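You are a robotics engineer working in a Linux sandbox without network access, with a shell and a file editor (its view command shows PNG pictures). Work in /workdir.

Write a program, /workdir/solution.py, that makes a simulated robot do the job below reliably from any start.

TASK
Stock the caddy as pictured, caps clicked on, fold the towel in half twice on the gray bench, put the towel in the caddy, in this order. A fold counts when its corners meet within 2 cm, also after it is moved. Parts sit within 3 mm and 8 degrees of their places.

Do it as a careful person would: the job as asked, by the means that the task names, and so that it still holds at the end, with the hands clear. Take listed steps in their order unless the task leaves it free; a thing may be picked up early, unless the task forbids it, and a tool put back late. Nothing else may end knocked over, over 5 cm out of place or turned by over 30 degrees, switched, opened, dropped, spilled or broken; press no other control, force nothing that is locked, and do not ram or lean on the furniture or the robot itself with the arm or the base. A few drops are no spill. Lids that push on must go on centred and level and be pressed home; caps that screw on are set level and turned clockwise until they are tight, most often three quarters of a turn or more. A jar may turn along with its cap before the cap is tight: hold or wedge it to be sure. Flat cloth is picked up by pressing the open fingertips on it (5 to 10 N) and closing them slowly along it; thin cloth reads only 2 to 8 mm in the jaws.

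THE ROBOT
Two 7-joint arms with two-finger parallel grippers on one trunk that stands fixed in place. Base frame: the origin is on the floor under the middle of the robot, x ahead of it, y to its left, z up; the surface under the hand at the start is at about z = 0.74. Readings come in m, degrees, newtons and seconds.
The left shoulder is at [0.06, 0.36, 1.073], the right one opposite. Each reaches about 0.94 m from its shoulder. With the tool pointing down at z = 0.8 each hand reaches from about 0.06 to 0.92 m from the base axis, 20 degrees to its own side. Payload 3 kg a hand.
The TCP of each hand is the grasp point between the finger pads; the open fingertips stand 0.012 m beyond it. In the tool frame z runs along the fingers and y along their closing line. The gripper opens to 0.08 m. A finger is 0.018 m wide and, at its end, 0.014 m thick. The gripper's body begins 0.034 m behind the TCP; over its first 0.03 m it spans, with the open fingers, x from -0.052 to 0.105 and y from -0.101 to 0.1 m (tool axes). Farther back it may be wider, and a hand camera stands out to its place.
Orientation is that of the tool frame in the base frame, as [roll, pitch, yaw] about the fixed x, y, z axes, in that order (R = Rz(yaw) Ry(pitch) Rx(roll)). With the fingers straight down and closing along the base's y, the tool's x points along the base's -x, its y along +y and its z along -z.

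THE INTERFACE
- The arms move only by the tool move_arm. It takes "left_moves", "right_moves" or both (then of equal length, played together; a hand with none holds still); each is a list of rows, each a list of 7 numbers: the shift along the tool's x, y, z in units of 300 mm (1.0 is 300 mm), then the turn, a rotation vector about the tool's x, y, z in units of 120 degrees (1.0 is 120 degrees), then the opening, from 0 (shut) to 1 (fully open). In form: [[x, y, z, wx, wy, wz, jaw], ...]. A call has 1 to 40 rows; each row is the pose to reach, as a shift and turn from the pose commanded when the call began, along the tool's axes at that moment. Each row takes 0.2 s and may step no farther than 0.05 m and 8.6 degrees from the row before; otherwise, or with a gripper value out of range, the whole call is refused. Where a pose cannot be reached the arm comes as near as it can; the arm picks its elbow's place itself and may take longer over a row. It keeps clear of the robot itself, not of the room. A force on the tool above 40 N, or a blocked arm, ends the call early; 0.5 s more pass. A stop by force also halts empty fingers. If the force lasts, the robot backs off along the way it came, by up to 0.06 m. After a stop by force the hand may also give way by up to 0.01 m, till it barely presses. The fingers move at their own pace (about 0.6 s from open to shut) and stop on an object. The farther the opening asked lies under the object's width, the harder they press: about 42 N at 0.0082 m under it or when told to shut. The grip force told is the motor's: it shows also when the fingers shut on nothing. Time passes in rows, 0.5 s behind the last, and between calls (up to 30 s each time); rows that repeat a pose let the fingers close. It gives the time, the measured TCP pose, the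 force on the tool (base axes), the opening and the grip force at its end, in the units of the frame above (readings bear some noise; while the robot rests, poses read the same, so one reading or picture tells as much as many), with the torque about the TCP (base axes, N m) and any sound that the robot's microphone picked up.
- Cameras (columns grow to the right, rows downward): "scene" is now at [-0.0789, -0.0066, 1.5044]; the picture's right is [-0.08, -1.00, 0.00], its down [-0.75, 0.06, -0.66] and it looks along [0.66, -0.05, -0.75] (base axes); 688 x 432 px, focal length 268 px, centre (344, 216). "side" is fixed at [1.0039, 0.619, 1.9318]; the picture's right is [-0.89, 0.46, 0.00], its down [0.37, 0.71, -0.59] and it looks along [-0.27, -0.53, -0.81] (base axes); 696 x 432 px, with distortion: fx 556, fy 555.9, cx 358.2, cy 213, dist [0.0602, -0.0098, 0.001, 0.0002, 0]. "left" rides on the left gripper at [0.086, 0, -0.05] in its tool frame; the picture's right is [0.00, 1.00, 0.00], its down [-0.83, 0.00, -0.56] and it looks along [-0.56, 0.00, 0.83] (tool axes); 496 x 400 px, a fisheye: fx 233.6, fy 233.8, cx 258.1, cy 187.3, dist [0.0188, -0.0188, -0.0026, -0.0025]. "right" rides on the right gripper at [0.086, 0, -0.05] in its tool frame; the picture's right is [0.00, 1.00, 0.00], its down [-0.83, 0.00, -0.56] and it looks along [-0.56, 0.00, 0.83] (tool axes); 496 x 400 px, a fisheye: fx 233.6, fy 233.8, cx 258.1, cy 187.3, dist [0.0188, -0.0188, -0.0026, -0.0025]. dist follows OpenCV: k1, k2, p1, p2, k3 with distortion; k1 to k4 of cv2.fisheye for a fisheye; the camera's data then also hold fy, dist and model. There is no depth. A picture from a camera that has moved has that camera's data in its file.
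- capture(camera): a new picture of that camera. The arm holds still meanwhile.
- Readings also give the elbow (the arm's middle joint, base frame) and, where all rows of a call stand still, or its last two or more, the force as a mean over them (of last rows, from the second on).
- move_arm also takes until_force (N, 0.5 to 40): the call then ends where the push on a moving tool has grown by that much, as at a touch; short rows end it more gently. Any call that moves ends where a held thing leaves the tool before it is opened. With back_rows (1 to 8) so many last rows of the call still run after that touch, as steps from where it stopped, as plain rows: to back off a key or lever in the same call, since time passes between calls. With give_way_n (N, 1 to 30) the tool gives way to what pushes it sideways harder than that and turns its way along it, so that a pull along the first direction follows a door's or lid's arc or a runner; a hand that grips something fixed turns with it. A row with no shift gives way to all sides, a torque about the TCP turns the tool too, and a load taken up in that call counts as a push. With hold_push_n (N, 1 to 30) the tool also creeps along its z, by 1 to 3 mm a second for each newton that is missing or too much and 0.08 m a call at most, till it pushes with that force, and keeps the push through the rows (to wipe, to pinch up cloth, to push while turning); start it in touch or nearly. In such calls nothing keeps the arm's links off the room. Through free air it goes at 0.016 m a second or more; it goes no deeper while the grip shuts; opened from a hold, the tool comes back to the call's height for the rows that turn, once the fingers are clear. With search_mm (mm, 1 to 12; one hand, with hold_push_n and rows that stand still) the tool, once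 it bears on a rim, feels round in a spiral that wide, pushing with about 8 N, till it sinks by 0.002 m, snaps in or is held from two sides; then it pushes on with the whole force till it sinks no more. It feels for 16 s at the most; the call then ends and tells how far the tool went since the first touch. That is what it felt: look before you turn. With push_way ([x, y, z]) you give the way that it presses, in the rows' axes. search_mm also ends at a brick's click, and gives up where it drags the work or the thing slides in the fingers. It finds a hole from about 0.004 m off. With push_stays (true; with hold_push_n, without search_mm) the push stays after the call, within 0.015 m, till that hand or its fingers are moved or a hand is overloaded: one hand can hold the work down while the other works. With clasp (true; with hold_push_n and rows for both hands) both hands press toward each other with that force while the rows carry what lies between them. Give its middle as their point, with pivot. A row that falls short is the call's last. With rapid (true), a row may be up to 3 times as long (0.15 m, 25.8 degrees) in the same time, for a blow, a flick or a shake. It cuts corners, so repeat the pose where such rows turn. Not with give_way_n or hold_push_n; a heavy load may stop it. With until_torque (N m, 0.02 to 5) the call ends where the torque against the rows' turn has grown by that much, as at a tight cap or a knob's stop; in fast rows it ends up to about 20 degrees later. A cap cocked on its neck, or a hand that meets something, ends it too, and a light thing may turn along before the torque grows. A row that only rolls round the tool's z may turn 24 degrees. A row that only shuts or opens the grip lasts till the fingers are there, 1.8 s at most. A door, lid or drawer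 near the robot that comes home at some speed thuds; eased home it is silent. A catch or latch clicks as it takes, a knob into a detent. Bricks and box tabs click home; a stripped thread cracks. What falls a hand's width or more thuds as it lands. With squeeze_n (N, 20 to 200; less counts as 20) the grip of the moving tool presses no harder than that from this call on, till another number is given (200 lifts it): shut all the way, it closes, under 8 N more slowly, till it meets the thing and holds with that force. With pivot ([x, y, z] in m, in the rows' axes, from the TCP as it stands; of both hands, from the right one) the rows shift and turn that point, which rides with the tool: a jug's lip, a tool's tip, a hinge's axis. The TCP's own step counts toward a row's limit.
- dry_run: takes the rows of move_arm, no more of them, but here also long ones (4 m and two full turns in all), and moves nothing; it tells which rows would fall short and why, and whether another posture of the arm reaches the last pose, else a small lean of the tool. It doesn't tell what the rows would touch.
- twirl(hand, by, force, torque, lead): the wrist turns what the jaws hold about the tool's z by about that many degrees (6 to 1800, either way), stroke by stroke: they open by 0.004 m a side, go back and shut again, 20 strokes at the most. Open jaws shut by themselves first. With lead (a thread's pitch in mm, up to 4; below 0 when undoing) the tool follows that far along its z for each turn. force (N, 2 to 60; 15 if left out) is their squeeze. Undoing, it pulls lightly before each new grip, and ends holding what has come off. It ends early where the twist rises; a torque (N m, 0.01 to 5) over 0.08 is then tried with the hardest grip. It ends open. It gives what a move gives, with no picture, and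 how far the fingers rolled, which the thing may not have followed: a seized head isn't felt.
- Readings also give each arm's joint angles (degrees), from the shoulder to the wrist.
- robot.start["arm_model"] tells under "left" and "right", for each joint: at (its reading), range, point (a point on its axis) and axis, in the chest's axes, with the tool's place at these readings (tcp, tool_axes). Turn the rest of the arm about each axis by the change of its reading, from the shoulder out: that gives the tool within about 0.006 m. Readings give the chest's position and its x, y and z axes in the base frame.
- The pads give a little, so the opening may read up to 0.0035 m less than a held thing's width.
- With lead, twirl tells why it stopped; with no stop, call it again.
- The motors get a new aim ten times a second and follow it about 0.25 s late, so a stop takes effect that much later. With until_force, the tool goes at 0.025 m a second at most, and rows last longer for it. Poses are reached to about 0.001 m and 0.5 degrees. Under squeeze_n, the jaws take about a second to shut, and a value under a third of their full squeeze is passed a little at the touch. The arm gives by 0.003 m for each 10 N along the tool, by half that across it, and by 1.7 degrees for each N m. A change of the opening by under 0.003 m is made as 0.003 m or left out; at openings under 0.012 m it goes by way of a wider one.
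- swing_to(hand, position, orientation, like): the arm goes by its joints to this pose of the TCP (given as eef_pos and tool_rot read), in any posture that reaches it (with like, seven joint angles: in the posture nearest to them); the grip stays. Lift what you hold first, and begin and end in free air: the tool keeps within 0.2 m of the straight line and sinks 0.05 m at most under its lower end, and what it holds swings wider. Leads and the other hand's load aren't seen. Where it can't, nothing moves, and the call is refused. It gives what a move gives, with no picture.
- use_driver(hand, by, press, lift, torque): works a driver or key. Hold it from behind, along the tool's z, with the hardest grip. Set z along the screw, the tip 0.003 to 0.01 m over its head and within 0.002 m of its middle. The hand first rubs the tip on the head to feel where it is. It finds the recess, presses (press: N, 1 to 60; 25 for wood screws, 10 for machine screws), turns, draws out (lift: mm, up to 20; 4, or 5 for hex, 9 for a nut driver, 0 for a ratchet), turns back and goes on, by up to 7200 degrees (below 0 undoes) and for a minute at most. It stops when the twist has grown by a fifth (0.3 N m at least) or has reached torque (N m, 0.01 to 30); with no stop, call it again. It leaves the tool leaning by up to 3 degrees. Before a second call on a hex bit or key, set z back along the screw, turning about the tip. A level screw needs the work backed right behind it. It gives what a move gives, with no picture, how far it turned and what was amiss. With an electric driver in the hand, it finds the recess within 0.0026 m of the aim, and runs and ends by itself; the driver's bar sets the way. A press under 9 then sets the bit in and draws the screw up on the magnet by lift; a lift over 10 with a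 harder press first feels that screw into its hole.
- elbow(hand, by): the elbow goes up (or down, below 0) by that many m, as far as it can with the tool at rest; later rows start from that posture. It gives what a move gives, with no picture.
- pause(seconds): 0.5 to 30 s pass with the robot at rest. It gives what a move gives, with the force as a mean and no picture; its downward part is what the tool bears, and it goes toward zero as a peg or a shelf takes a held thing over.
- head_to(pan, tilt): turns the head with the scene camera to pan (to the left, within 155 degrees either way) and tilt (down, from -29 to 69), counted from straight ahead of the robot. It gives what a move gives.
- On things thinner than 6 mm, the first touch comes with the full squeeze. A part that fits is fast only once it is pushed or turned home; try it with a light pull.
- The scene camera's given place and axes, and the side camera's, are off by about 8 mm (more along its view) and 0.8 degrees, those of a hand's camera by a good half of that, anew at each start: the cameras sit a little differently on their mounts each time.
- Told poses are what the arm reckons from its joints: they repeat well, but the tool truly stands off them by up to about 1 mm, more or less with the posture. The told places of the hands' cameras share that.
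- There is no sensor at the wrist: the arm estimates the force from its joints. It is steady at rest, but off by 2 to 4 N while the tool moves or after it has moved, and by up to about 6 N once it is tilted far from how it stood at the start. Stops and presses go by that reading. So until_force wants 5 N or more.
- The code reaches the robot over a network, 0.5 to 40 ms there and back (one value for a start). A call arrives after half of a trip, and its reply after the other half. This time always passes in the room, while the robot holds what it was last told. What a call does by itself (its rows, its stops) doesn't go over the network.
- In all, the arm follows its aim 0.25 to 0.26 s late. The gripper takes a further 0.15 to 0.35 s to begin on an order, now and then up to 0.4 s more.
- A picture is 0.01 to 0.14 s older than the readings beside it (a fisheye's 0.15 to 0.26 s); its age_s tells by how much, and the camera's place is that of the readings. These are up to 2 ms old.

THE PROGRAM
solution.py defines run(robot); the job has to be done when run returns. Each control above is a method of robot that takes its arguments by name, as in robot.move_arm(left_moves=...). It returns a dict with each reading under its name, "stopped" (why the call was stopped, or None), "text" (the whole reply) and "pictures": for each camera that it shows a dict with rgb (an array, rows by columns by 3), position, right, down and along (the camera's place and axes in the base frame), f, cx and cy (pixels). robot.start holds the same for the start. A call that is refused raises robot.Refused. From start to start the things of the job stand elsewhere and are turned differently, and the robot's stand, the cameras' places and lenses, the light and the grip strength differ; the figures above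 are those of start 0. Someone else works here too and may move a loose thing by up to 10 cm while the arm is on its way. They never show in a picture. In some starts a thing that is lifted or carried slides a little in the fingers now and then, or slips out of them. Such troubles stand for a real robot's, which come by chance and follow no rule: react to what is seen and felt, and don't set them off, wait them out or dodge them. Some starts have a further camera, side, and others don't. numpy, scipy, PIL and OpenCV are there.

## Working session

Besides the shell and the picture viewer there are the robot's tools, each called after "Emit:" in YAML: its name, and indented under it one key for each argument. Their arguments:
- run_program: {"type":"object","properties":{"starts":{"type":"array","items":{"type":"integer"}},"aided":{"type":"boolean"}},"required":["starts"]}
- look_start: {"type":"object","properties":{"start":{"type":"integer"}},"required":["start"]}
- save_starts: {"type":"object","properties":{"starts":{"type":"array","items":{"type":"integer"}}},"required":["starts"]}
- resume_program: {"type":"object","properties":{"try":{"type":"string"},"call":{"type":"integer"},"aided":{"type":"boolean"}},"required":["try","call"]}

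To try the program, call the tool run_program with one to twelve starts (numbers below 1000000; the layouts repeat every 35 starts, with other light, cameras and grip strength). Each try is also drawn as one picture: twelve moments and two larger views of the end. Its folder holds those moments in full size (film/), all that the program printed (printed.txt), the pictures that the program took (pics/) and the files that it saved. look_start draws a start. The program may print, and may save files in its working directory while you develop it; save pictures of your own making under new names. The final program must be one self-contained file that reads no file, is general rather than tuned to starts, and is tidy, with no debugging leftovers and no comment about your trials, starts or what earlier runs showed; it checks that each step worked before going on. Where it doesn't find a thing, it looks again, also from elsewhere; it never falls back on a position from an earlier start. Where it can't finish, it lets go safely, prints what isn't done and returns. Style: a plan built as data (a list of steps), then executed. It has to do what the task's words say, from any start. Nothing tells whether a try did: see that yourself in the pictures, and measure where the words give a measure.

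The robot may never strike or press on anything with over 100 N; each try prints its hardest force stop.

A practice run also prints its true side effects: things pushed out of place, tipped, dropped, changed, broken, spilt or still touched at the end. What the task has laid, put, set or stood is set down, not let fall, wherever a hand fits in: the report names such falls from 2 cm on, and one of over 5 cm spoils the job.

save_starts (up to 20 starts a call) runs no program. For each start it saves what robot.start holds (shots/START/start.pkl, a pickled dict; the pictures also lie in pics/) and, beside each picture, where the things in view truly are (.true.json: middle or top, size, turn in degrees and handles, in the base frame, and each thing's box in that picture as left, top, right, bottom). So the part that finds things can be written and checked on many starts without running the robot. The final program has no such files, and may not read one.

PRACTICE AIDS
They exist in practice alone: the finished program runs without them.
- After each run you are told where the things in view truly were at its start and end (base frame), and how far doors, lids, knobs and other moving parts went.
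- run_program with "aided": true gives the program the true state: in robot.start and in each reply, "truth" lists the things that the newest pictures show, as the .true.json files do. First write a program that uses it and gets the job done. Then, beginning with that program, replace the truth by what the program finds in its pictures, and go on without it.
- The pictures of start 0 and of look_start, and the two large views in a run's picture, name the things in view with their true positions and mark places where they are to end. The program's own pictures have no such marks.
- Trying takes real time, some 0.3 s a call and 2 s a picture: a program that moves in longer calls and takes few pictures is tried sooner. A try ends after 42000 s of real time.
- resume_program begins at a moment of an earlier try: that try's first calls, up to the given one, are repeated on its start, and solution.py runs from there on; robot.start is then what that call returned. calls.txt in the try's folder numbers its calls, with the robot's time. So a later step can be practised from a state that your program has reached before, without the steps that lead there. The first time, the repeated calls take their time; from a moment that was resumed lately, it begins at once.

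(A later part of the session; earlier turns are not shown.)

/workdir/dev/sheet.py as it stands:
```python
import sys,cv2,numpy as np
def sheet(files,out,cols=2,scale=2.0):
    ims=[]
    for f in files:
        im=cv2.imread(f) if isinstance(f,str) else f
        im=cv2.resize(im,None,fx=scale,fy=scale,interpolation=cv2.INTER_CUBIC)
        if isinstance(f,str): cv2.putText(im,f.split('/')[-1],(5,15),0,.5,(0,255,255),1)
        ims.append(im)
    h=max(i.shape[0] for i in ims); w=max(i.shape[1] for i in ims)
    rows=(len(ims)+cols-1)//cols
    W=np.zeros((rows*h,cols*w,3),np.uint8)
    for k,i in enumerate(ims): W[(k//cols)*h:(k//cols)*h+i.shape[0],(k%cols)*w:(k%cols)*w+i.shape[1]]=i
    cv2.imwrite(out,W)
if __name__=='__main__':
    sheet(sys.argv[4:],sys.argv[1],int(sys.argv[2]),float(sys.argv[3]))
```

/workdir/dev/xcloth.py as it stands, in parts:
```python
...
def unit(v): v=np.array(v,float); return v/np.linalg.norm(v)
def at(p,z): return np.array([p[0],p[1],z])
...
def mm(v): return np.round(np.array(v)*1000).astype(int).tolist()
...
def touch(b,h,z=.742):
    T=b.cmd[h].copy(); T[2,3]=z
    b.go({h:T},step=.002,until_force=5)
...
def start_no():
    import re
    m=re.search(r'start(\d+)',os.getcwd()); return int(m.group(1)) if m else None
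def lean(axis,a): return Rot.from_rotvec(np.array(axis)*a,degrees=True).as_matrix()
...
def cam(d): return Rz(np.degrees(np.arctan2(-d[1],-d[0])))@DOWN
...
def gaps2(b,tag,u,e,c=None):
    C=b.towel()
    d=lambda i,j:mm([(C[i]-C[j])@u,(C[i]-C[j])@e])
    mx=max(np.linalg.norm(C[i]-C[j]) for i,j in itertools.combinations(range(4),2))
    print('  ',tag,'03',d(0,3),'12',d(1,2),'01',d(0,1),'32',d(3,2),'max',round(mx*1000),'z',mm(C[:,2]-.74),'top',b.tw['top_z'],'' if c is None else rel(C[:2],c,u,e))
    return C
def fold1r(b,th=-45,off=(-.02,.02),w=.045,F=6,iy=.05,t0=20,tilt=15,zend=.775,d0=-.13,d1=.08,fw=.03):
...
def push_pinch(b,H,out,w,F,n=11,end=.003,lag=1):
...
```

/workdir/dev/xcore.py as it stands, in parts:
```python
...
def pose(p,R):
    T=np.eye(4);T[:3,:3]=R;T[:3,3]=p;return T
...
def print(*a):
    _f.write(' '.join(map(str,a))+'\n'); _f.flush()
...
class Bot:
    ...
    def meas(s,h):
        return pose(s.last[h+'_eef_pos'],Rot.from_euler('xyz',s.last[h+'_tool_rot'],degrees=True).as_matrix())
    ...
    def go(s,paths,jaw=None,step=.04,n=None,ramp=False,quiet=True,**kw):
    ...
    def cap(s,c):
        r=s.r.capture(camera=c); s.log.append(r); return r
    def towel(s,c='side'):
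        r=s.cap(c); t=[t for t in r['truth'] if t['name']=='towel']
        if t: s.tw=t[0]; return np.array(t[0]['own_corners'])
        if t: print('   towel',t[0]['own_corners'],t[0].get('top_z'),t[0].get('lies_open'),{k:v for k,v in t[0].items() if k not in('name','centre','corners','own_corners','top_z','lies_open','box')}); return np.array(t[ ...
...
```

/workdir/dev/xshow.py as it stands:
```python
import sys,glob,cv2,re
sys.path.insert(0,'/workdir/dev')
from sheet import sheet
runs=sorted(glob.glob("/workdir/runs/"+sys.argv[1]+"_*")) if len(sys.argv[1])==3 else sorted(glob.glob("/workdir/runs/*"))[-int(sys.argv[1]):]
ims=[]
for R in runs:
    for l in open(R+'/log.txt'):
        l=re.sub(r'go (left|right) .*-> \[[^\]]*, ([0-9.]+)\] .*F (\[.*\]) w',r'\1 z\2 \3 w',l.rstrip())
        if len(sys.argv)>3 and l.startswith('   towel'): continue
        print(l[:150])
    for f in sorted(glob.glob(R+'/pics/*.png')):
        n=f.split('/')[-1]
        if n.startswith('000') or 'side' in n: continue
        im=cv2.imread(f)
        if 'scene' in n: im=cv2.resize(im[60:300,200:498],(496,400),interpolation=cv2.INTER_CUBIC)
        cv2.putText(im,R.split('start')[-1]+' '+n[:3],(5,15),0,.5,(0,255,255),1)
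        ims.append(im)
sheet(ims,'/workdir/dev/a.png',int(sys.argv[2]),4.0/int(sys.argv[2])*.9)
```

Emit:
run_program:
  starts: [56,91,126,161,196]
  aided: true

```text
start 56: the program ran to its end; ended at 78 s after 40 calls; force stops 0; side effects: none; picture: runs/023_start56/film.png
truly, at the start (base frame, m): polish bottle middle [0.456, 0.285, 0.795], turned -171.0 degrees; cleaner bottle middle [0.526, 0.227, 0.795], turned -155.0 degrees; red buffing block middle [0.635, 0.286, 0.752], turned 112.0 degrees; blue buffing block middle [0.41, 0.26, 0.782], turned 111.0 degrees; black bottle cap middle [0.555, 0.343, 0.76], turned 122.0 degrees; black bottle cap middle [0.38, 0.314, 0.76], turned 120.0 degrees; towel middle [0.517, -0.071, 0.741], its own corners [[0.343, 0.109, 0.741], [0.342, -0.233, 0.741], [0.683, -0.243, 0.741], [0.684, 0.1, 0.741]], 100% lying open; gray bench top [0.697, -0.07, 0.74], turned 90.0 degrees; caddy top [0.531, -0.4, 0.746], turned -90.0 degrees; care goods board middle [0.472, 0.258, 0.746], turned -81.0 degrees; caddy middle [0.502, -0.4, 0.752], turned -90.0 degrees; towel tub middle [0.767, 0.415, 0.77], turned -107.0 degrees; care kit leaflet middle [0.855, -0.105, 0.873], turned -97.0 degrees
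truly, at the end (base frame, m): polish bottle middle [0.456, 0.285, 0.795], turned -171.0 degrees; cleaner bottle middle [0.526, 0.227, 0.795], turned -155.0 degrees; red buffing block middle [0.635, 0.286, 0.752], turned 112.0 degrees; blue buffing block middle [0.41, 0.26, 0.782], turned 111.0 degrees; black bottle cap middle [0.555, 0.343, 0.76], turned 122.0 degrees; black bottle cap middle [0.38, 0.314, 0.76], turned 120.0 degrees; towel middle [0.523, -0.373, 0.761], its own corners [[0.47, -0.485, 0.765], [0.485, -0.272, 0.762], [0.455, -0.461, 0.747], [0.469, -0.48, 0.747]], 24% lying open; gray bench top [0.697, -0.07, 0.74], turned 90.0 degrees; caddy top [0.531, -0.4, 0.746], turned -90.0 degrees; caddy middle [0.502, -0.4, 0.752], turned -90.0 degrees; care goods board middle [0.472, 0.258, 0.746], turned -81.0 degrees; care kit leaflet middle [0.855, -0.105, 0.873], turned -97.0 degrees

start 91: the program ran to its end; ended at 82 s after 40 calls; force stops 0; side effects: none; picture: runs/023_start91/film.png
truly, at the start (base frame, m): polish bottle middle [0.456, 0.285, 0.795], turned -171.0 degrees; cleaner bottle middle [0.526, 0.227, 0.795], turned -155.0 degrees; red buffing block middle [0.635, 0.286, 0.752], turned 112.0 degrees; blue buffing block middle [0.41, 0.26, 0.782], turned 111.0 degrees; black bottle cap middle [0.555, 0.343, 0.76], turned 122.0 degrees; black bottle cap middle [0.38, 0.314, 0.76], turned 120.0 degrees; towel middle [0.517, -0.071, 0.741], its own corners [[0.343, 0.109, 0.741], [0.342, -0.233, 0.741], [0.683, -0.243, 0.741], [0.684, 0.1, 0.741]], 100% lying open; gray bench top [0.697, -0.07, 0.74], turned 90.0 degrees; caddy top [0.531, -0.4, 0.746], turned -90.0 degrees; care goods board middle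 [0.472, 0.258, 0.746], turned -81.0 degrees; caddy middle [0.502, -0.4, 0.752], turned -90.0 degrees; towel tub middle [0.767, 0.415, 0.77], turned -107.0 degrees; care kit leaflet middle [0.855, -0.105, 0.873], turned -97.0 degrees
truly, at the end (base frame, m): polish bottle middle [0.456, 0.285, 0.795], turned -171.0 degrees; cleaner bottle middle [0.526, 0.227, 0.795], turned -155.0 degrees; red buffing block middle [0.635, 0.286, 0.752], turned 112.0 degrees; blue buffing block middle [0.41, 0.26, 0.782], turned 111.0 degrees; black bottle cap middle [0.555, 0.343, 0.76], turned 122.0 degrees; black bottle cap middle [0.38, 0.314, 0.76], turned 120.0 degrees; towel middle [0.55, -0.383, 0.755], its own corners [[0.466, -0.457, 0.755], [0.467, -0.308, 0.747], [0.462, -0.463, 0.748], [0.461, -0.455, 0.752]], 26% lying open; gray bench top [0.697, -0.07, 0.74], turned 90.0 degrees; caddy top [0.531, -0.4, 0.746], turned -90.0 degrees; caddy middle [0.502, -0.4, 0.752], turned -90.0 degrees; care goods board middle [0.472, 0.258, 0.746], turned -81.0 degrees; care kit leaflet middle [0.855, -0.105, 0.873], turned -97.0 degrees

start 126: the program ran to its end; ended at 78 s after 40 calls; force stops 0; side effects: none; picture: runs/023_start126/film.png
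truly, at the start (base frame, m): polish bottle middle [0.456, 0.285, 0.795], turned -171.0 degrees; cleaner bottle middle [0.526, 0.227, 0.795], turned -155.0 degrees; red buffing block middle [0.635, 0.286, 0.752], turned 112.0 degrees; blue buffing block middle [0.41, 0.26, 0.782], turned 111.0 degrees; black bottle cap middle [0.555, 0.343, 0.76], turned 122.0 degrees; black bottle cap middle [0.38, 0.314, 0.76], turned 120.0 degrees; towel middle [0.517, -0.071, 0.741], its own corners [[0.343, 0.109, 0.741], [0.342, -0.233, 0.741], [0.683, -0.243, 0.741], [0.684, 0.1, 0.741]], 100% lying open; gray bench top [0.697, -0.07, 0.74], turned 90.0 degrees; caddy top [0.531, -0.4, 0.746], turned -90.0 degrees; care goods board middle [0.472, 0.258, 0.746], turned -81.0 degrees; caddy middle [0.502, -0.4, 0.752], turned -90.0 degrees; towel tub middle [0.767, 0.415, 0.77], turned -107.0 degrees; care kit leaflet middle [0.855, -0.105, 0.873], turned -97.0 degrees
truly, at the end (base frame, m): polish bottle middle [0.456, 0.285, 0.795], turned -171.0 degrees; cleaner bottle middle [0.526, 0.227, 0.795], turned -155.0 degrees; red buffing block middle [0.635, 0.286, 0.752], turned 112.0 degrees; blue buffing block middle [0.41, 0.26, 0.782], turned 111.0 degrees; black bottle cap middle [0.555, 0.343, 0.76], turned 122.0 degrees; black bottle cap middle [0.38, 0.314, 0.76], turned 120.0 degrees; towel middle [0.522, -0.372, 0.76], its own corners [[0.462, -0.491, 0.748], [0.54, -0.268, 0.741], [0.472, -0.473, 0.747], [0.459, -0.48, 0.747]], 27% lying open; gray bench top [0.697, -0.07, 0.74], turned 90.0 degrees; caddy top [0.531, -0.4, 0.746], turned -90.0 degrees; caddy middle [0.502, -0.4, 0.752], turned -90.0 degrees; care goods board middle [0.472, 0.258, 0.746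], turned -81.0 degrees; care kit leaflet middle [0.855, -0.105, 0.873], turned -97.0 degrees

start 161: the program ran to its end; ended at 77 s after 40 calls; force stops 0; side effects: none; picture: runs/023_start161/film.png
truly, at the start (base frame, m): polish bottle middle [0.456, 0.285, 0.795], turned -171.0 degrees; cleaner bottle middle [0.526, 0.227, 0.795], turned -155.0 degrees; red buffing block middle [0.635, 0.286, 0.752], turned 112.0 degrees; blue buffing block middle [0.41, 0.26, 0.782], turned 111.0 degrees; black bottle cap middle [0.555, 0.343, 0.76], turned 122.0 degrees; black bottle cap middle [0.38, 0.314, 0.76], turned 120.0 degrees; towel middle [0.517, -0.071, 0.741], its own corners [[0.343, 0.109, 0.741], [0.342, -0.233, 0.741], [0.683, -0.243, 0.741], [0.684, 0.1, 0.741]], 100% lying open; gray bench top [0.697, -0.07, 0.74], turned 90.0 degrees; caddy top [0.531, -0.4, 0.746], turned -90.0 degrees; care goods board middle [0.472, 0.258, 0.746], turned -81.0 degrees; caddy middle [0.502, -0.4, 0.752], turned -90.0 degrees; towel tub middle [0.767, 0.415, 0.77], turned -107.0 degrees; care kit leaflet middle [0.855, -0.105, 0.873], turned -97.0 degrees
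truly, at the end (base frame, m): polish bottle middle [0.456, 0.285, 0.795], turned -171.0 degrees; cleaner bottle middle [0.526, 0.227, 0.795], turned -155.0 degrees; red buffing block middle [0.635, 0.286, 0.752], turned 112.0 degrees; blue buffing block middle [0.41, 0.26, 0.782], turned 111.0 degrees; black bottle cap middle [0.555, 0.343, 0.76], turned 122.0 degrees; black bottle cap middle [0.38, 0.314, 0.76], turned 120.0 degrees; towel middle [0.535, -0.372, 0.755], its own corners [[0.5, -0.414, 0.756], [0.504, -0.433, 0.748], [0.46, -0.488, 0.747], [0.436, -0.341, 0.756]], 31% lying open; gray bench top [0.697, -0.07, 0.74], turned 90.0 degrees; caddy top [0.531, -0.4, 0.746], turned -90.0 degrees; caddy middle [0.502, -0.4, 0.752], turned -90.0 degrees; care goods board middle [0.472, 0.258, 0.746], turned -81.0 degrees; care kit leaflet middle [0.855, -0.105, 0.873], turned -97.0 degrees

start 196: the program ran to its end; ended at 76 s after 40 calls; force stops 0; side effects: none; picture: runs/023_start196/film.png
truly, at the start (base frame, m): polish bottle middle [0.456, 0.285, 0.795], turned -171.0 degrees; cleaner bottle middle [0.526, 0.227, 0.795], turned -155.0 degrees; red buffing block middle [0.635, 0.286, 0.752], turned 112.0 degrees; blue buffing block middle [0.41, 0.26, 0.782], turned 111.0 degrees; black bottle cap middle [0.555, 0.343, 0.76], turned 122.0 degrees; black bottle cap middle [0.38, 0.314, 0.76], turned 120.0 degrees; towel middle [0.517, -0.071, 0.741], its own corners [[0.343, 0.109, 0.741], [0.342, -0.233, 0.741], [0.683, -0.243, 0.741], [0.684, 0.1, 0.741]], 100% lying open; gray bench top [0.697, -0.07, 0.74], turned 90.0 degrees; caddy top [0.531, -0.4, 0.746], turned -90.0 degrees; care goods board middle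 [0.472, 0.258, 0.746], turned -81.0 degrees; caddy middle [0.502, -0.4, 0.752], turned -90.0 degrees; towel tub middle [0.767, 0.415, 0.77], turned -107.0 degrees; care kit leaflet middle [0.855, -0.105, 0.873], turned -97.0 degrees
truly, at the end (base frame, m): polish bottle middle [0.456, 0.285, 0.795], turned -171.0 degrees; cleaner bottle middle [0.526, 0.227, 0.795], turned -155.0 degrees; red buffing block middle [0.635, 0.286, 0.752], turned 112.0 degrees; blue buffing block middle [0.41, 0.26, 0.782], turned 111.0 degrees; black bottle cap middle [0.555, 0.343, 0.76], turned 122.0 degrees; black bottle cap middle [0.38, 0.314, 0.76], turned 120.0 degrees; towel middle [0.53, -0.387, 0.757], its own corners [[0.453, -0.485, 0.755], [0.472, -0.326, 0.747], [0.454, -0.478, 0.747], [0.451, -0.48, 0.749]], 25% lying open; gray bench top [0.697, -0.07, 0.74], turned 90.0 degrees; caddy top [0.531, -0.4, 0.746], turned -90.0 degrees; caddy middle [0.502, -0.4, 0.752], turned -90.0 degrees; care goods board middle [0.472, 0.258, 0.746], turned -81.0 degrees; care kit leaflet middle [0.855, -0.105, 0.873], turned -97.0 degrees
```

```bash
cd /workdir; python3 dev/xshow.py 5 8 | grep -v "  pinch"
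```

```text
P 126 {'iron': 0.764, 'i0': 0.03} {}
   f1 03 [9, 1] 12 [4, -5] 01 [343, -1] 32 [337, -6] max 347 z [1, 1, 3, 3] top 0.758 [[177, 63], [-166, 64]]
   ppinch [(0.0112, 23.6), (0.0042, 8.6)]
   moved [-36, 7, 6, -37] [-2, -3, -3, -7]
   held 03 [32, 12] 12 [4, -4] 01 [44, 2] 32 [16, -15] max 50 z [16, 1, 3, 39] top 0.78
   f2 03 [6, 4] 12 [5, -5] 01 [-6, -3] 32 [-6, -12] max 14 z [14, 1, 3, 4] top 0.773
   ppinch [(0.0038, 23.8)]
   grip 03 [4, -17] 12 [-23, 12] 01 [13, -31] 32 [-14, -2] max 61 z [52, 1, 16, 25] top 0.792
   in 03 [7, 8] 12 [57, -193] 01 [-59, 208] 32 [-9, 7] max 219 z [38, 1, 26, 29] top 0.808
   END 03 [3, 11] 12 [68, -205] 01 [-78, 223] 32 [-13, 7] max 236 z [8, 1, 7, 7] top 0.806 [[-69, 91], [9, -132]]
P 161 {'iron': 0.761, 'i0': 0.03} {'along': 0.06}
   f1 03 [7, 4] 12 [6, -3] 01 [342, 3] 32 [341, -4] max 348 z [1, 1, 3, 3] top 0.757 [[177, 69], [-166, 67]]
   ppinch [(0.0031, 28.0), (0.004, 8.8)]
   moved [-31, 6, 6, -31] [-9, -1, -1, -1]
   held 03 [9, 6] 12 [6, -2] 01 [41, 0] 32 [38, -8] max 60 z [16, 1, 2, 47] top 0.787
   f2 03 [120, 72] 12 [6, -3] 01 [83, -83] 32 [-31, -158] max 161 z [8, 1, 2, 0] top 0.776
   ppinch [(0.005, 28.8)]
   grip 03 [114, 71] 12 [4, -1] 01 [43, -61] 32 [-68, -133] max 150 z [5, 1, 7, -4] top 0.777
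   in 03 [64, 74] 12 [32, -50] 01 [-4, -17] 32 [-36, -141] max 146 z [17, 7, 17, 17] top 0.795
   END 03 [64, 73] 12 [44, -55] 01 [-4, -19] 32 [-24, -147] max 149 z [16, 8, 7, 16] top 0.796 [[-31, 14], [-27, 33]]
P 196 {'iron': 0.759, 'i0': 0.02} {}
   f1 03 [8, 1] 12 [4, -4] 01 [342, -1] 32 [338, -7] max 347 z [1, 1, 3, 3] top 0.757 [[174, 65], [-168, 66]]
   ppinch [(0.0046, 36.8), (0.0036, 11.5)]
   moved [-41, 8, 7, -33] [-3, -2, -3, -7]
   held 03 [7, 7] 12 [5, -2] 01 [43, -2] 32 [41, -11] max 62 z [15, 1, 3, 48] top 0.788
   f2 03 [10, 4] 12 [6, -3] 01 [-3, -4] 32 [-7, -11] max 19 z [19, 1, 3, 4] top 0.77
   ppinch [(0.0079, 20.1)]
   grip 03 [-3, -9] 12 [3, -6] 01 [-14, -13] 32 [-8, -9] max 39 z [35, 1, 4, 22] top 0.777
   in 03 [-6, 3] 12 [3, -151] 01 [-10, 155] 32 [-1, 1] max 157 z [32, 7, 7, 8] top 0.792
   END 03 [2, 5] 12 [18, -152] 01 [-19, 159] 32 [-3, 2] max 160 z [15, 7, 7, 9] top 0.789 [[-78, 85], [-59, -74]]
P 56 {'iron': 0.764} {}
   f1 03 [6, 5] 12 [5, -2] 01 [343, 1] 32 [342, -6] max 348 z [1, 1, 3, 3] top 0.757 [[177, 67], [-166, 66]]
   ppinch [(0.0029, 5.9), (0.0119, 40.2)]
   moved [-37, 7, 6, -29] [-6, -1, -1, -2]
   held 03 [110, -80] 12 [6, -3] 01 [160, -86] 32 [55, -8] max 189 z [20, 1, 2, 30] top 0.778
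   f2 03 [11, 2] 12 [6, -3] 01 [16, 2] 32 [11, -3] max 25 z [16, 1, 3, 9] top 0.766
   ppinch [(0.0043, 11.0)]
   grip 03 [8, -20] 12 [-20, 3] 01 [41, -35] 32 [14, -12] max 76 z [55, 1, 8, 18] top 0.795
   in 03 [27, -1] 12 [24, -192] 01 [16, 187] 32 [13, -4] max 194 z [69, 21, 16, 23] top 0.809
   END 03 [1, 5] 12 [30, -189] 01 [-15, 213] 32 [14, 19] max 214 z [25, 22, 7, 7] top 0.802 [[-61, 85], [-46, -128]]
P 91 {'iron': 0.761} {'along': 0.06}
   f1 03 [7, 4] 12 [4, -3] 01 [343, -1] 32 [340, -8] max 347 z [1, 1, 3, 3] top 0.757 [[174, 67], [-168, 68]]
   ppinch [(0.0047, 27.3), (0.0108, 25.0)]
   moved [-31, 9, 6, -32] [-3, -6, -6, -12]
   held 03 [9, 5] 12 [6, -3] 01 [42, -9] 32 [38, -16] max 58 z [12, 1, 2, 42] top 0.782
   f2 03 [6, 1] 12 [6, -3] 01 [-3, -18] 32 [-4, -21] max 23 z [13, 1, 2, 5] top 0.765
   ppinch [(0.004, 27.2)]
   grip 03 [6, -1] 12 [-15, 35] 01 [4, -35] 32 [-16, 2] max 51 z [32, 1, 35, 24] top 0.775
   in 03 [3, -13] 12 [-17, -134] 01 [9, 113] 32 [-11, -8] max 142 z [41, 7, 50, 40] top 0.791
   END 03 [5, 2] 12 [5, -155] 01 [-1, 149] 32 [-1, -8] max 155 z [15, 7, 8, 12] top 0.791 [[-65, 57], [-64, -92]]
```

View /workdir/dev/a.png

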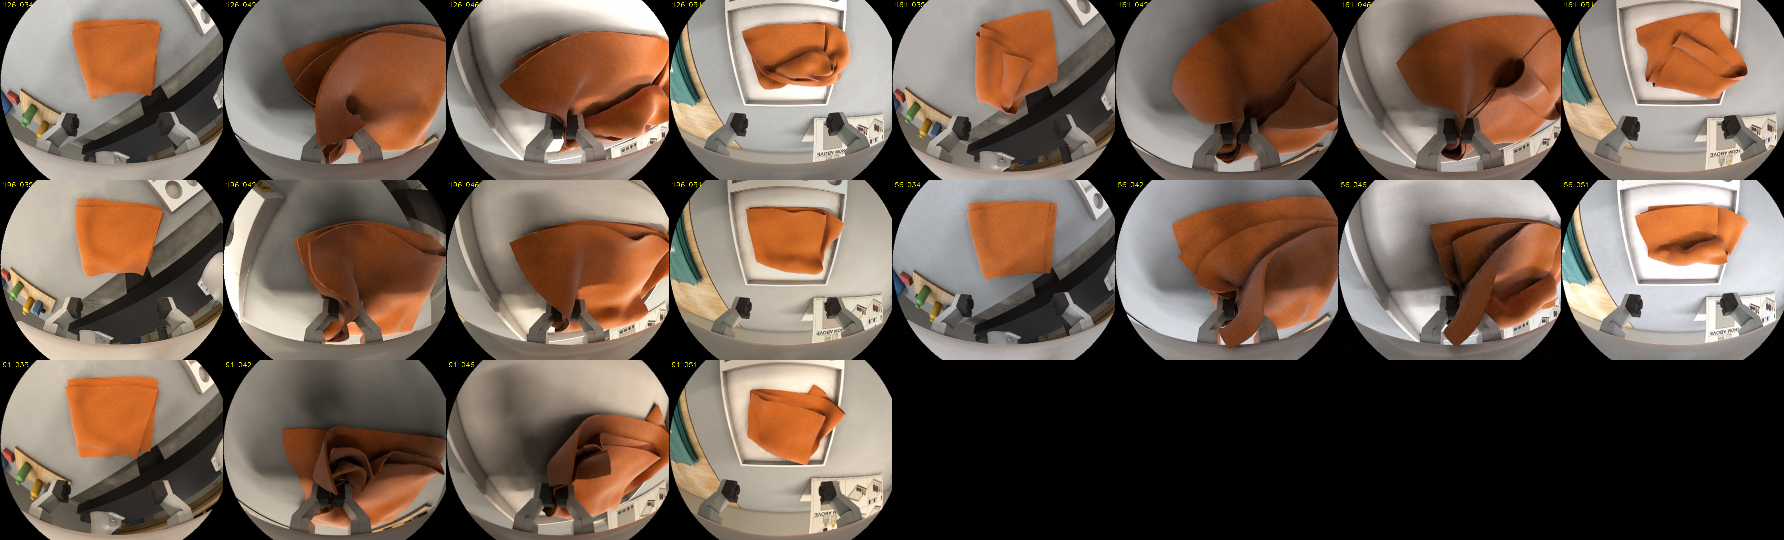

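```bash
cd /workdir; cat >> dev/xcloth.py <<'E'
def shut(b,H,w,F,n=10,to=0):
    ws=list(np.linspace(w,max(to,.012),n+1)[1:])+[to]*(3 if to==0 else 1)
    r=b.r.move_arm(**{h+'_moves':[[0,0,0,0,0,0,x/.08] for x in ws] for h in H},hold_push_n=F); b.last=r
    for h in H: b.cmd[h]=b.meas(h); b.jaw[h]=to/.08
    if r['stopped']:
        print('   stop',r['stopped'][:60],[r[h+'_gripper_width'] for h in H])
        r=b.go({h:b.cmd[h] for h in H},n=4,jaw=to/.08,hold_push_n=F)
    print('   shut',[(r[h+'_gripper_width'],r[h+'_gripper_force']) for h in H])
def fold2h(b,C,mode='edge',reach=.041,w=.056,F=10,tip=3,roll=32,a=15,ws=.045,Fs=10,sp=.158,t0=10,tilt=10,zend=.78,d0=-.10,d1=.11,fw=.03,pull=0,i0=.018,F1=3,F2=18):
    H=('left','right')
    u=unit((C[0]+C[3]-C[1]-C[2])*[1,1,0]); e=np.cross(u,Z); A=C.mean(0)
    h='right'
    b.go({'left':pose(at(A-e*.28+u*.05,.93),cam(-e))},jaw=ws/.08)
    if mode=='edge':
        R0=cam(-u); R=lean(np.cross(Z,e),tip)@R0; P=A-e*(reach-w/2)
        b.go({h:[pose(at(P-u*.05,.9),R),pose(at(P,.82),R),pose(at(P,.764),R)]},jaw=w/.08); touch(b,h)
        push_pinch(b,[h],e,w,F); b.cap(h)
        Rr=lean(np.cross(Z,e),roll)@R0
        b.go({h:pose(at(b.cmd[h][:3,3]+e*.004,.775),Rr)},step=.005)
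    else:
        R0=cam(e); P=(C[2]+C[3])/2-e*i0
        b.go({h:[pose(at(P-u*.05,.9),R0),pose(at(P,.82),R0),pose(at(P,.764),R0)]},jaw=1); touch(b,h)
        shut(b,[h],.08,F1,to=.045); print('   moved',mm((b.towel()-C)@u)); b.cap(h)
        b.go({h:pose(b.cmd[h][:3,3]+u*((C[0]+C[1]-C[2]-C[3])@u/2),R0)},n=4,hold_push_n=F1)
        b.go({h:b.cmd[h]},n=8,hold_push_n=F2); shut(b,[h],.045,F2); b.cap(h)
        Rr=lean(np.cross(Z,e),18)@R0
        b.go({h:pose(at(b.cmd[h][:3,3],.76),Rr)},step=.005)
    C1=b.towel(); print('   moved',mm((C1-C)@u),mm((C1-C)@e))
    h='left'; Rl=lean(np.cross(Z,e),-a)@cam(-e); P=A-e*(sp-((C1-C)@e).mean()*0)
    b.go({h:[pose(at(P-e*.03,.84),Rl),pose(at(P,.775),Rl)]}); touch(b,h); b.cap(h)
    shut(b,[h],ws,Fs); b.cap(h)
    S={'left':b.cmd['left'][:3,3]-e*pull,'right':b.cmd['right'][:3,3].copy()}; Rs={'left':Rl,'right':Rr}; way=-u; ax=np.cross(Z,way)
    def pair(d,z,t): return {h:pose(at(S[h]+way*d,z),lean(ax,t)@Rs[h]) for h in H}
    def run(K,step=.025): b.go({h:[k[h] for k in K] for h in H},step=step)
    run([pair(0,.935,0)],.02); C1=gaps2(b,'hang',u,e); print('   w',[b.last[h+'_gripper_width'] for h in H]); b.cap('right'); b.cap('left')
    run([pair(d0,.925,t0)],.02)
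    run([pair(d0+(d1-d0)*s,.925+(zend-.925)*min(1,s*(d1-d0)/(d1-d0-.04)),t0+(tilt-t0)*s) for s in np.linspace(0,1,13)[1:]])
    gaps2(b,'held',u,e)
    b.go({h:pose(b.cmd[h][:3,3]+way*(fw if h=='left' or mode!='edge' else fw*.3),b.cmd[h][:3,:3]) for h in H},n=6,jaw=.55,ramp=True)
    b.go({h:pose(b.cmd[h][:3,3]-b.cmd[h][:3,2]*.08,b.cmd[h][:3,:3]) for h in H},step=.015)
    C=b.towel(); m=C.mean(0)-u*.083-e*.083
    b.go({'left':pose(at(m-e*.2+u*.25,.98),cam(-e))})
    b.go({'right':pose(at(m+u*.0,.90),cam(-u))},jaw=1); b.cap('right'); C=gaps2(b,'f2',u,e,A)
    return C,u,e
E
cat dev/xcore.py dev/xcloth.py > solution.py; cat >> solution.py <<'E'
def run(robot):
    b=Bot(robot); s=start_no()
    p={56:dict(),91:dict(sp=.165,roll=40,zend=.79),126:dict(mode='nest'),161:dict(mode='nest',F1=5,F2=24,sp=.165)}[s]
    print('P',s,p)
    C=fold1r(b); C,u,e=fold2h(b,C,**p)
E
```

```text
(no output)
```

Emit:
run_program:
  starts: [56,91,126,161]
  aided: true

```text
start 56: the program ran to its end; ended at 65 s after 37 calls; force stops 0; side effects: none; picture: runs/024_start56/film.png
truly, at the start (base frame, m): polish bottle middle [0.456, 0.285, 0.795], turned -171.0 degrees; cleaner bottle middle [0.526, 0.227, 0.795], turned -155.0 degrees; red buffing block middle [0.635, 0.286, 0.752], turned 112.0 degrees; blue buffing block middle [0.41, 0.26, 0.782], turned 111.0 degrees; black bottle cap middle [0.555, 0.343, 0.76], turned 122.0 degrees; black bottle cap middle [0.38, 0.314, 0.76], turned 120.0 degrees; towel middle [0.517, -0.071, 0.741], its own corners [[0.343, 0.109, 0.741], [0.342, -0.233, 0.741], [0.683, -0.243, 0.741], [0.684, 0.1, 0.741]], 100% lying open; gray bench top [0.697, -0.07, 0.74], turned 90.0 degrees; caddy top [0.531, -0.4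, 0.746], turned -90.0 degrees; care goods board middle [0.472, 0.258, 0.746], turned -81.0 degrees; caddy middle [0.502, -0.4, 0.752], turned -90.0 degrees; towel tub middle [0.767, 0.415, 0.77], turned -107.0 degrees; care kit leaflet middle [0.855, -0.105, 0.873], turned -97.0 degrees
truly, at the end (base frame, m): polish bottle middle [0.456, 0.285, 0.795], turned -171.0 degrees; cleaner bottle middle [0.526, 0.227, 0.795], turned -155.0 degrees; red buffing block middle [0.635, 0.286, 0.752], turned 112.0 degrees; blue buffing block middle [0.41, 0.26, 0.782], turned 111.0 degrees; black bottle cap middle [0.555, 0.343, 0.76], turned 122.0 degrees; black bottle cap middle [0.38, 0.314, 0.76], turned 120.0 degrees; towel middle [0.421, -0.045, 0.751], its own corners [[0.536, 0.015, 0.741], [0.41, -0.086, 0.741], [0.53, -0.109, 0.741], [0.556, -0.047, 0.741]], 34% lying open; gray bench top [0.697, -0.07, 0.74], turned 90.0 degrees; caddy top [0.531, -0.4, 0.746], turned -90.0 degrees; care goods board middle [0.472, 0.258, 0.746], turned -81.0 degrees; caddy middle [0.502, -0.4, 0.752], turned -90.0 degrees; towel tub middle [0.767, 0.415, 0.77], turned -107.0 degrees

start 91: the program ran to its end; ended at 64 s after 37 calls; force stops 1, the hardest at 41 N; side effects: none; picture: runs/024_start91/film.png
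truly, at the start (base frame, m): polish bottle middle [0.456, 0.285, 0.795], turned -171.0 degrees; cleaner bottle middle [0.526, 0.227, 0.795], turned -155.0 degrees; red buffing block middle [0.635, 0.286, 0.752], turned 112.0 degrees; blue buffing block middle [0.41, 0.26, 0.782], turned 111.0 degrees; black bottle cap middle [0.555, 0.343, 0.76], turned 122.0 degrees; black bottle cap middle [0.38, 0.314, 0.76], turned 120.0 degrees; towel middle [0.517, -0.071, 0.741], its own corners [[0.343, 0.109, 0.741], [0.342, -0.233, 0.741], [0.683, -0.243, 0.741], [0.684, 0.1, 0.741]], 100% lying open; gray bench top [0.697, -0.07, 0.74], turned 90.0 degrees; caddy top [0.531, -0.4, 0.746], turned -90.0 degrees; care goods board middle [0.472, 0.258, 0.746], turned -81.0 degrees; caddy middle [0.502, -0.4, 0.752], turned -90.0 degrees; towel tub middle [0.767, 0.415, 0.77], turned -107.0 degrees; care kit leaflet middle [0.855, -0.105, 0.873], turned -97.0 degrees
truly, at the end (base frame, m): polish bottle middle [0.456, 0.285, 0.795], turned -171.0 degrees; cleaner bottle middle [0.526, 0.227, 0.795], turned -155.0 degrees; red buffing block middle [0.635, 0.286, 0.752], turned 112.0 degrees; blue buffing block middle [0.41, 0.26, 0.782], turned 111.0 degrees; black bottle cap middle [0.555, 0.343, 0.76], turned 122.0 degrees; black bottle cap middle [0.38, 0.314, 0.76], turned 120.0 degrees; towel middle [0.419, -0.035, 0.752], its own corners [[0.452, 0.059, 0.741], [0.5, -0.02, 0.743], [0.534, -0.112, 0.741], [0.552, -0.076, 0.741]], 37% lying open; gray bench top [0.697, -0.07, 0.74], turned 90.0 degrees; caddy top [0.531, -0.4, 0.746], turned -90.0 degrees; care goods board middle [0.472, 0.258, 0.746], turned -81.0 degrees; caddy middle [0.502, -0.4, 0.752],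 turned -90.0 degrees; towel tub middle [0.767, 0.415, 0.77], turned -107.0 degrees

start 126: the program ran to its end; ended at 83 s after 42 calls; force stops 0; side effects: none; picture: runs/024_start126/film.png
truly, at the start (base frame, m): polish bottle middle [0.456, 0.285, 0.795], turned -171.0 degrees; cleaner bottle middle [0.526, 0.227, 0.795], turned -155.0 degrees; red buffing block middle [0.635, 0.286, 0.752], turned 112.0 degrees; blue buffing block middle [0.41, 0.26, 0.782], turned 111.0 degrees; black bottle cap middle [0.555, 0.343, 0.76], turned 122.0 degrees; black bottle cap middle [0.38, 0.314, 0.76], turned 120.0 degrees; towel middle [0.517, -0.071, 0.741], its own corners [[0.343, 0.109, 0.741], [0.342, -0.233, 0.741], [0.683, -0.243, 0.741], [0.684, 0.1, 0.741]], 100% lying open; gray bench top [0.697, -0.07, 0.74], turned 90.0 degrees; caddy top [0.531, -0.4, 0.746], turned -90.0 degrees; care goods board middle [0.472, 0.258, 0.746], turned -81.0 degrees; caddy middle [0.502, -0.4, 0.752], turned -90.0 degrees; towel tub middle [0.767, 0.415, 0.77], turned -107.0 degrees; care kit leaflet middle [0.855, -0.105, 0.873], turned -97.0 degrees
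truly, at the end (base frame, m): polish bottle middle [0.456, 0.285, 0.795], turned -171.0 degrees; cleaner bottle middle [0.526, 0.227, 0.795], turned -155.0 degrees; red buffing block middle [0.635, 0.286, 0.752], turned 112.0 degrees; blue buffing block middle [0.41, 0.26, 0.782], turned 111.0 degrees; black bottle cap middle [0.555, 0.343, 0.76], turned 122.0 degrees; black bottle cap middle [0.38, 0.314, 0.76], turned 120.0 degrees; towel middle [0.434, -0.079, 0.748], its own corners [[0.553, -0.052, 0.741], [0.535, -0.046, 0.741], [0.536, -0.09, 0.741], [0.554, -0.068, 0.741]], 28% lying open; gray bench top [0.697, -0.07, 0.74], turned 90.0 degrees; caddy top [0.531, -0.4, 0.746], turned -90.0 degrees; care goods board middle [0.472, 0.258, 0.746], turned -81.0 degrees; caddy middle [0.502, -0.4, 0.752], turned -90.0 degrees; towel tub middle [0.767, 0.415, 0.77], turned -107.0 degrees; care kit leaflet middle [0.855, -0.105, 0.873], turned -97.0 degrees

start 161: the program ran to its end; ended at 75 s after 42 calls; force stops 0; side effects: none; picture: runs/024_start161/film.png
truly, at the start (base frame, m): polish bottle middle [0.456, 0.285, 0.795], turned -171.0 degrees; cleaner bottle middle [0.526, 0.227, 0.795], turned -155.0 degrees; red buffing block middle [0.635, 0.286, 0.752], turned 112.0 degrees; blue buffing block middle [0.41, 0.26, 0.782], turned 111.0 degrees; black bottle cap middle [0.555, 0.343, 0.76], turned 122.0 degrees; black bottle cap middle [0.38, 0.314, 0.76], turned 120.0 degrees; towel middle [0.517, -0.071, 0.741], its own corners [[0.343, 0.109, 0.741], [0.342, -0.233, 0.741], [0.683, -0.243, 0.741], [0.684, 0.1, 0.741]], 100% lying open; gray bench top [0.697, -0.07, 0.74], turned 90.0 degrees; caddy top [0.531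, -0.4, 0.746], turned -90.0 degrees; care goods board middle [0.472, 0.258, 0.746], turned -81.0 degrees; caddy middle [0.502, -0.4, 0.752], turned -90.0 degrees; towel tub middle [0.767, 0.415, 0.77], turned -107.0 degrees; care kit leaflet middle [0.855, -0.105, 0.873], turned -97.0 degrees
truly, at the end (base frame, m): polish bottle middle [0.456, 0.285, 0.795], turned -171.0 degrees; cleaner bottle middle [0.526, 0.227, 0.795], turned -155.0 degrees; red buffing block middle [0.635, 0.286, 0.752], turned 112.0 degrees; blue buffing block middle [0.41, 0.26, 0.782], turned 111.0 degrees; black bottle cap middle [0.555, 0.343, 0.76], turned 122.0 degrees; black bottle cap middle [0.38, 0.314, 0.76], turned 120.0 degrees; towel middle [0.488, -0.091, 0.754], its own corners [[0.628, 0.008, 0.741], [0.451, -0.228, 0.746], [0.569, -0.121, 0.751], [0.566, -0.081, 0.743]], 31% lying open; gray bench top [0.697, -0.07, 0.74], turned 90.0 degrees; caddy top [0.531, -0.4, 0.746], turned -90.0 degrees; care goods board middle [0.472, 0.258, 0.746], turned -81.0 degrees; caddy middle [0.502, -0.4, 0.752], turned -90.0 degrees; care kit leaflet middle [0.855, -0.105, 0.873], turned -97.0 degrees; towel tub middle [0.767, 0.415, 0.77], turned -107.0 degrees
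```

```bash
cd /workdir; python3 dev/xshow.py 4 7 | grep -v "  pinch"
```

```text
P 126 {'mode': 'nest'}
   f1 03 [7, 6] 12 [4, -4] 01 [343, 2] 32 [339, -7] max 346 z [1, 1, 3, 3] top 0.757 [[174, 67], [-168, 65]]
   shut [(0.0434, 0.0)]
   moved [-21, 23, 22, -21]
   shut [(0.0038, 23.7)]
   moved [-35, 54, 53, -38] [24, 29, 29, 25]
   shut [(0.0042, 4.7)]
   hang 03 [-2, 2] 12 [23, -12] 01 [28, 6] 32 [54, -8] max 56 z [31, 36, 51, 50] top 0.957
   w [0.0038, 0.0038]
   held 03 [9, -9] 12 [30, -31] 01 [9, 18] 32 [30, -4] max 43 z [1, 1, 1, 1] top 0.803
   f2 03 [11, -12] 12 [31, -32] 01 [8, 17] 32 [28, -3] max 44 z [1, 1, 1, 1] top 0.786 [[39, -19], [30, -36]]
P 161 {'mode': 'nest', 'F1': 5, 'F2': 24, 'sp': 0.165}
   f1 03 [8, 4] 12 [6, -3] 01 [343, 1] 32 [340, -6] max 349 z [1, 1, 3, 3] top 0.758 [[174, 69], [-168, 68]]
   shut [(0.044, 0.1)]
   moved [-21, 22, 23, -20]
   shut [(0.0133, 29.0)]
   moved [-14, 48, 49, -26] [14, 26, 27, 20]
   shut [(0.0, 22.5)]
   hang 03 [29, -8] 12 [-6, -7] 01 [281, -14] 32 [246, -14] max 281 z [1, 1, 2, 2] top 0.81
   w [0.0, 0.0115]
   held 03 [101, -10] 12 [-158, -8] 01 [290, -35] 32 [31, -33] max 292 z [1, 8, 14, 3] top 0.789
   f2 03 [107, -18] 12 [-159, -9] 01 [292, -39] 32 [26, -30] max 295 z [1, 6, 11, 3] top 0.783 [[135, -10], [-158, 29]]
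P 56 {}
   f1 03 [7, 4] 12 [5, -5] 01 [344, -1] 32 [342, -11] max 349 z [1, 1, 3, 3] top 0.757 [[175, 65], [-168, 67]]
   ppinch [(0.0046, 5.8)]
   moved [-14, 19, 16, -15] [-3, 4, 4, -2]
   shut [(0.0035, 5.7)]
   hang 03 [77, -90] 12 [-23, -77] 01 [165, -12] 32 [65, 1] max 178 z [2, 1, 61, 55] top 0.935
   w [0.0015, 0.0024]
   held 03 [33, -58] 12 [-65, -102] 01 [160, 22] 32 [62, -22] max 162 z [1, 1, 1, 1] top 0.785
   f2 03 [31, -57] 12 [-67, -102] 01 [160, 20] 32 [63, -24] max 161 z [1, 1, 1, 1] top 0.78 [[75, -78], [-85, -99]]
P 91 {'sp': 0.165, 'roll': 40, 'zend': 0.79}
   f1 03 [11, 0] 12 [3, -6] 01 [343, -2] 32 [334, -8] max 346 z [1, 1, 3, 3] top 0.757 [[176, 62], [-167, 64]]
   ppinch [(0.0088, 5.0)]
   moved [-7, 6, 7, -11] [-9, -5, -6, -6]
   shut [(0.0025, 6.4)]
   hang 03 [84, -154] 12 [30, -72] 01 [100, -79] 32 [47, 2] max 206 z [1, 1, 53, 60] top 0.939
   w [0.0022, 0.0025]
   held 03 [31, -165] 12 [42, -86] 01 [27, -91] 32 [39, -11] max 190 z [1, 2, 1, 1] top 0.795
   f2 03 [27, -166] 12 [42, -88] 01 [23, -89] 32 [38, -12] max 190 z [1, 3, 1, 1] top 0.779 [[47, -167], [24, -78]]
```

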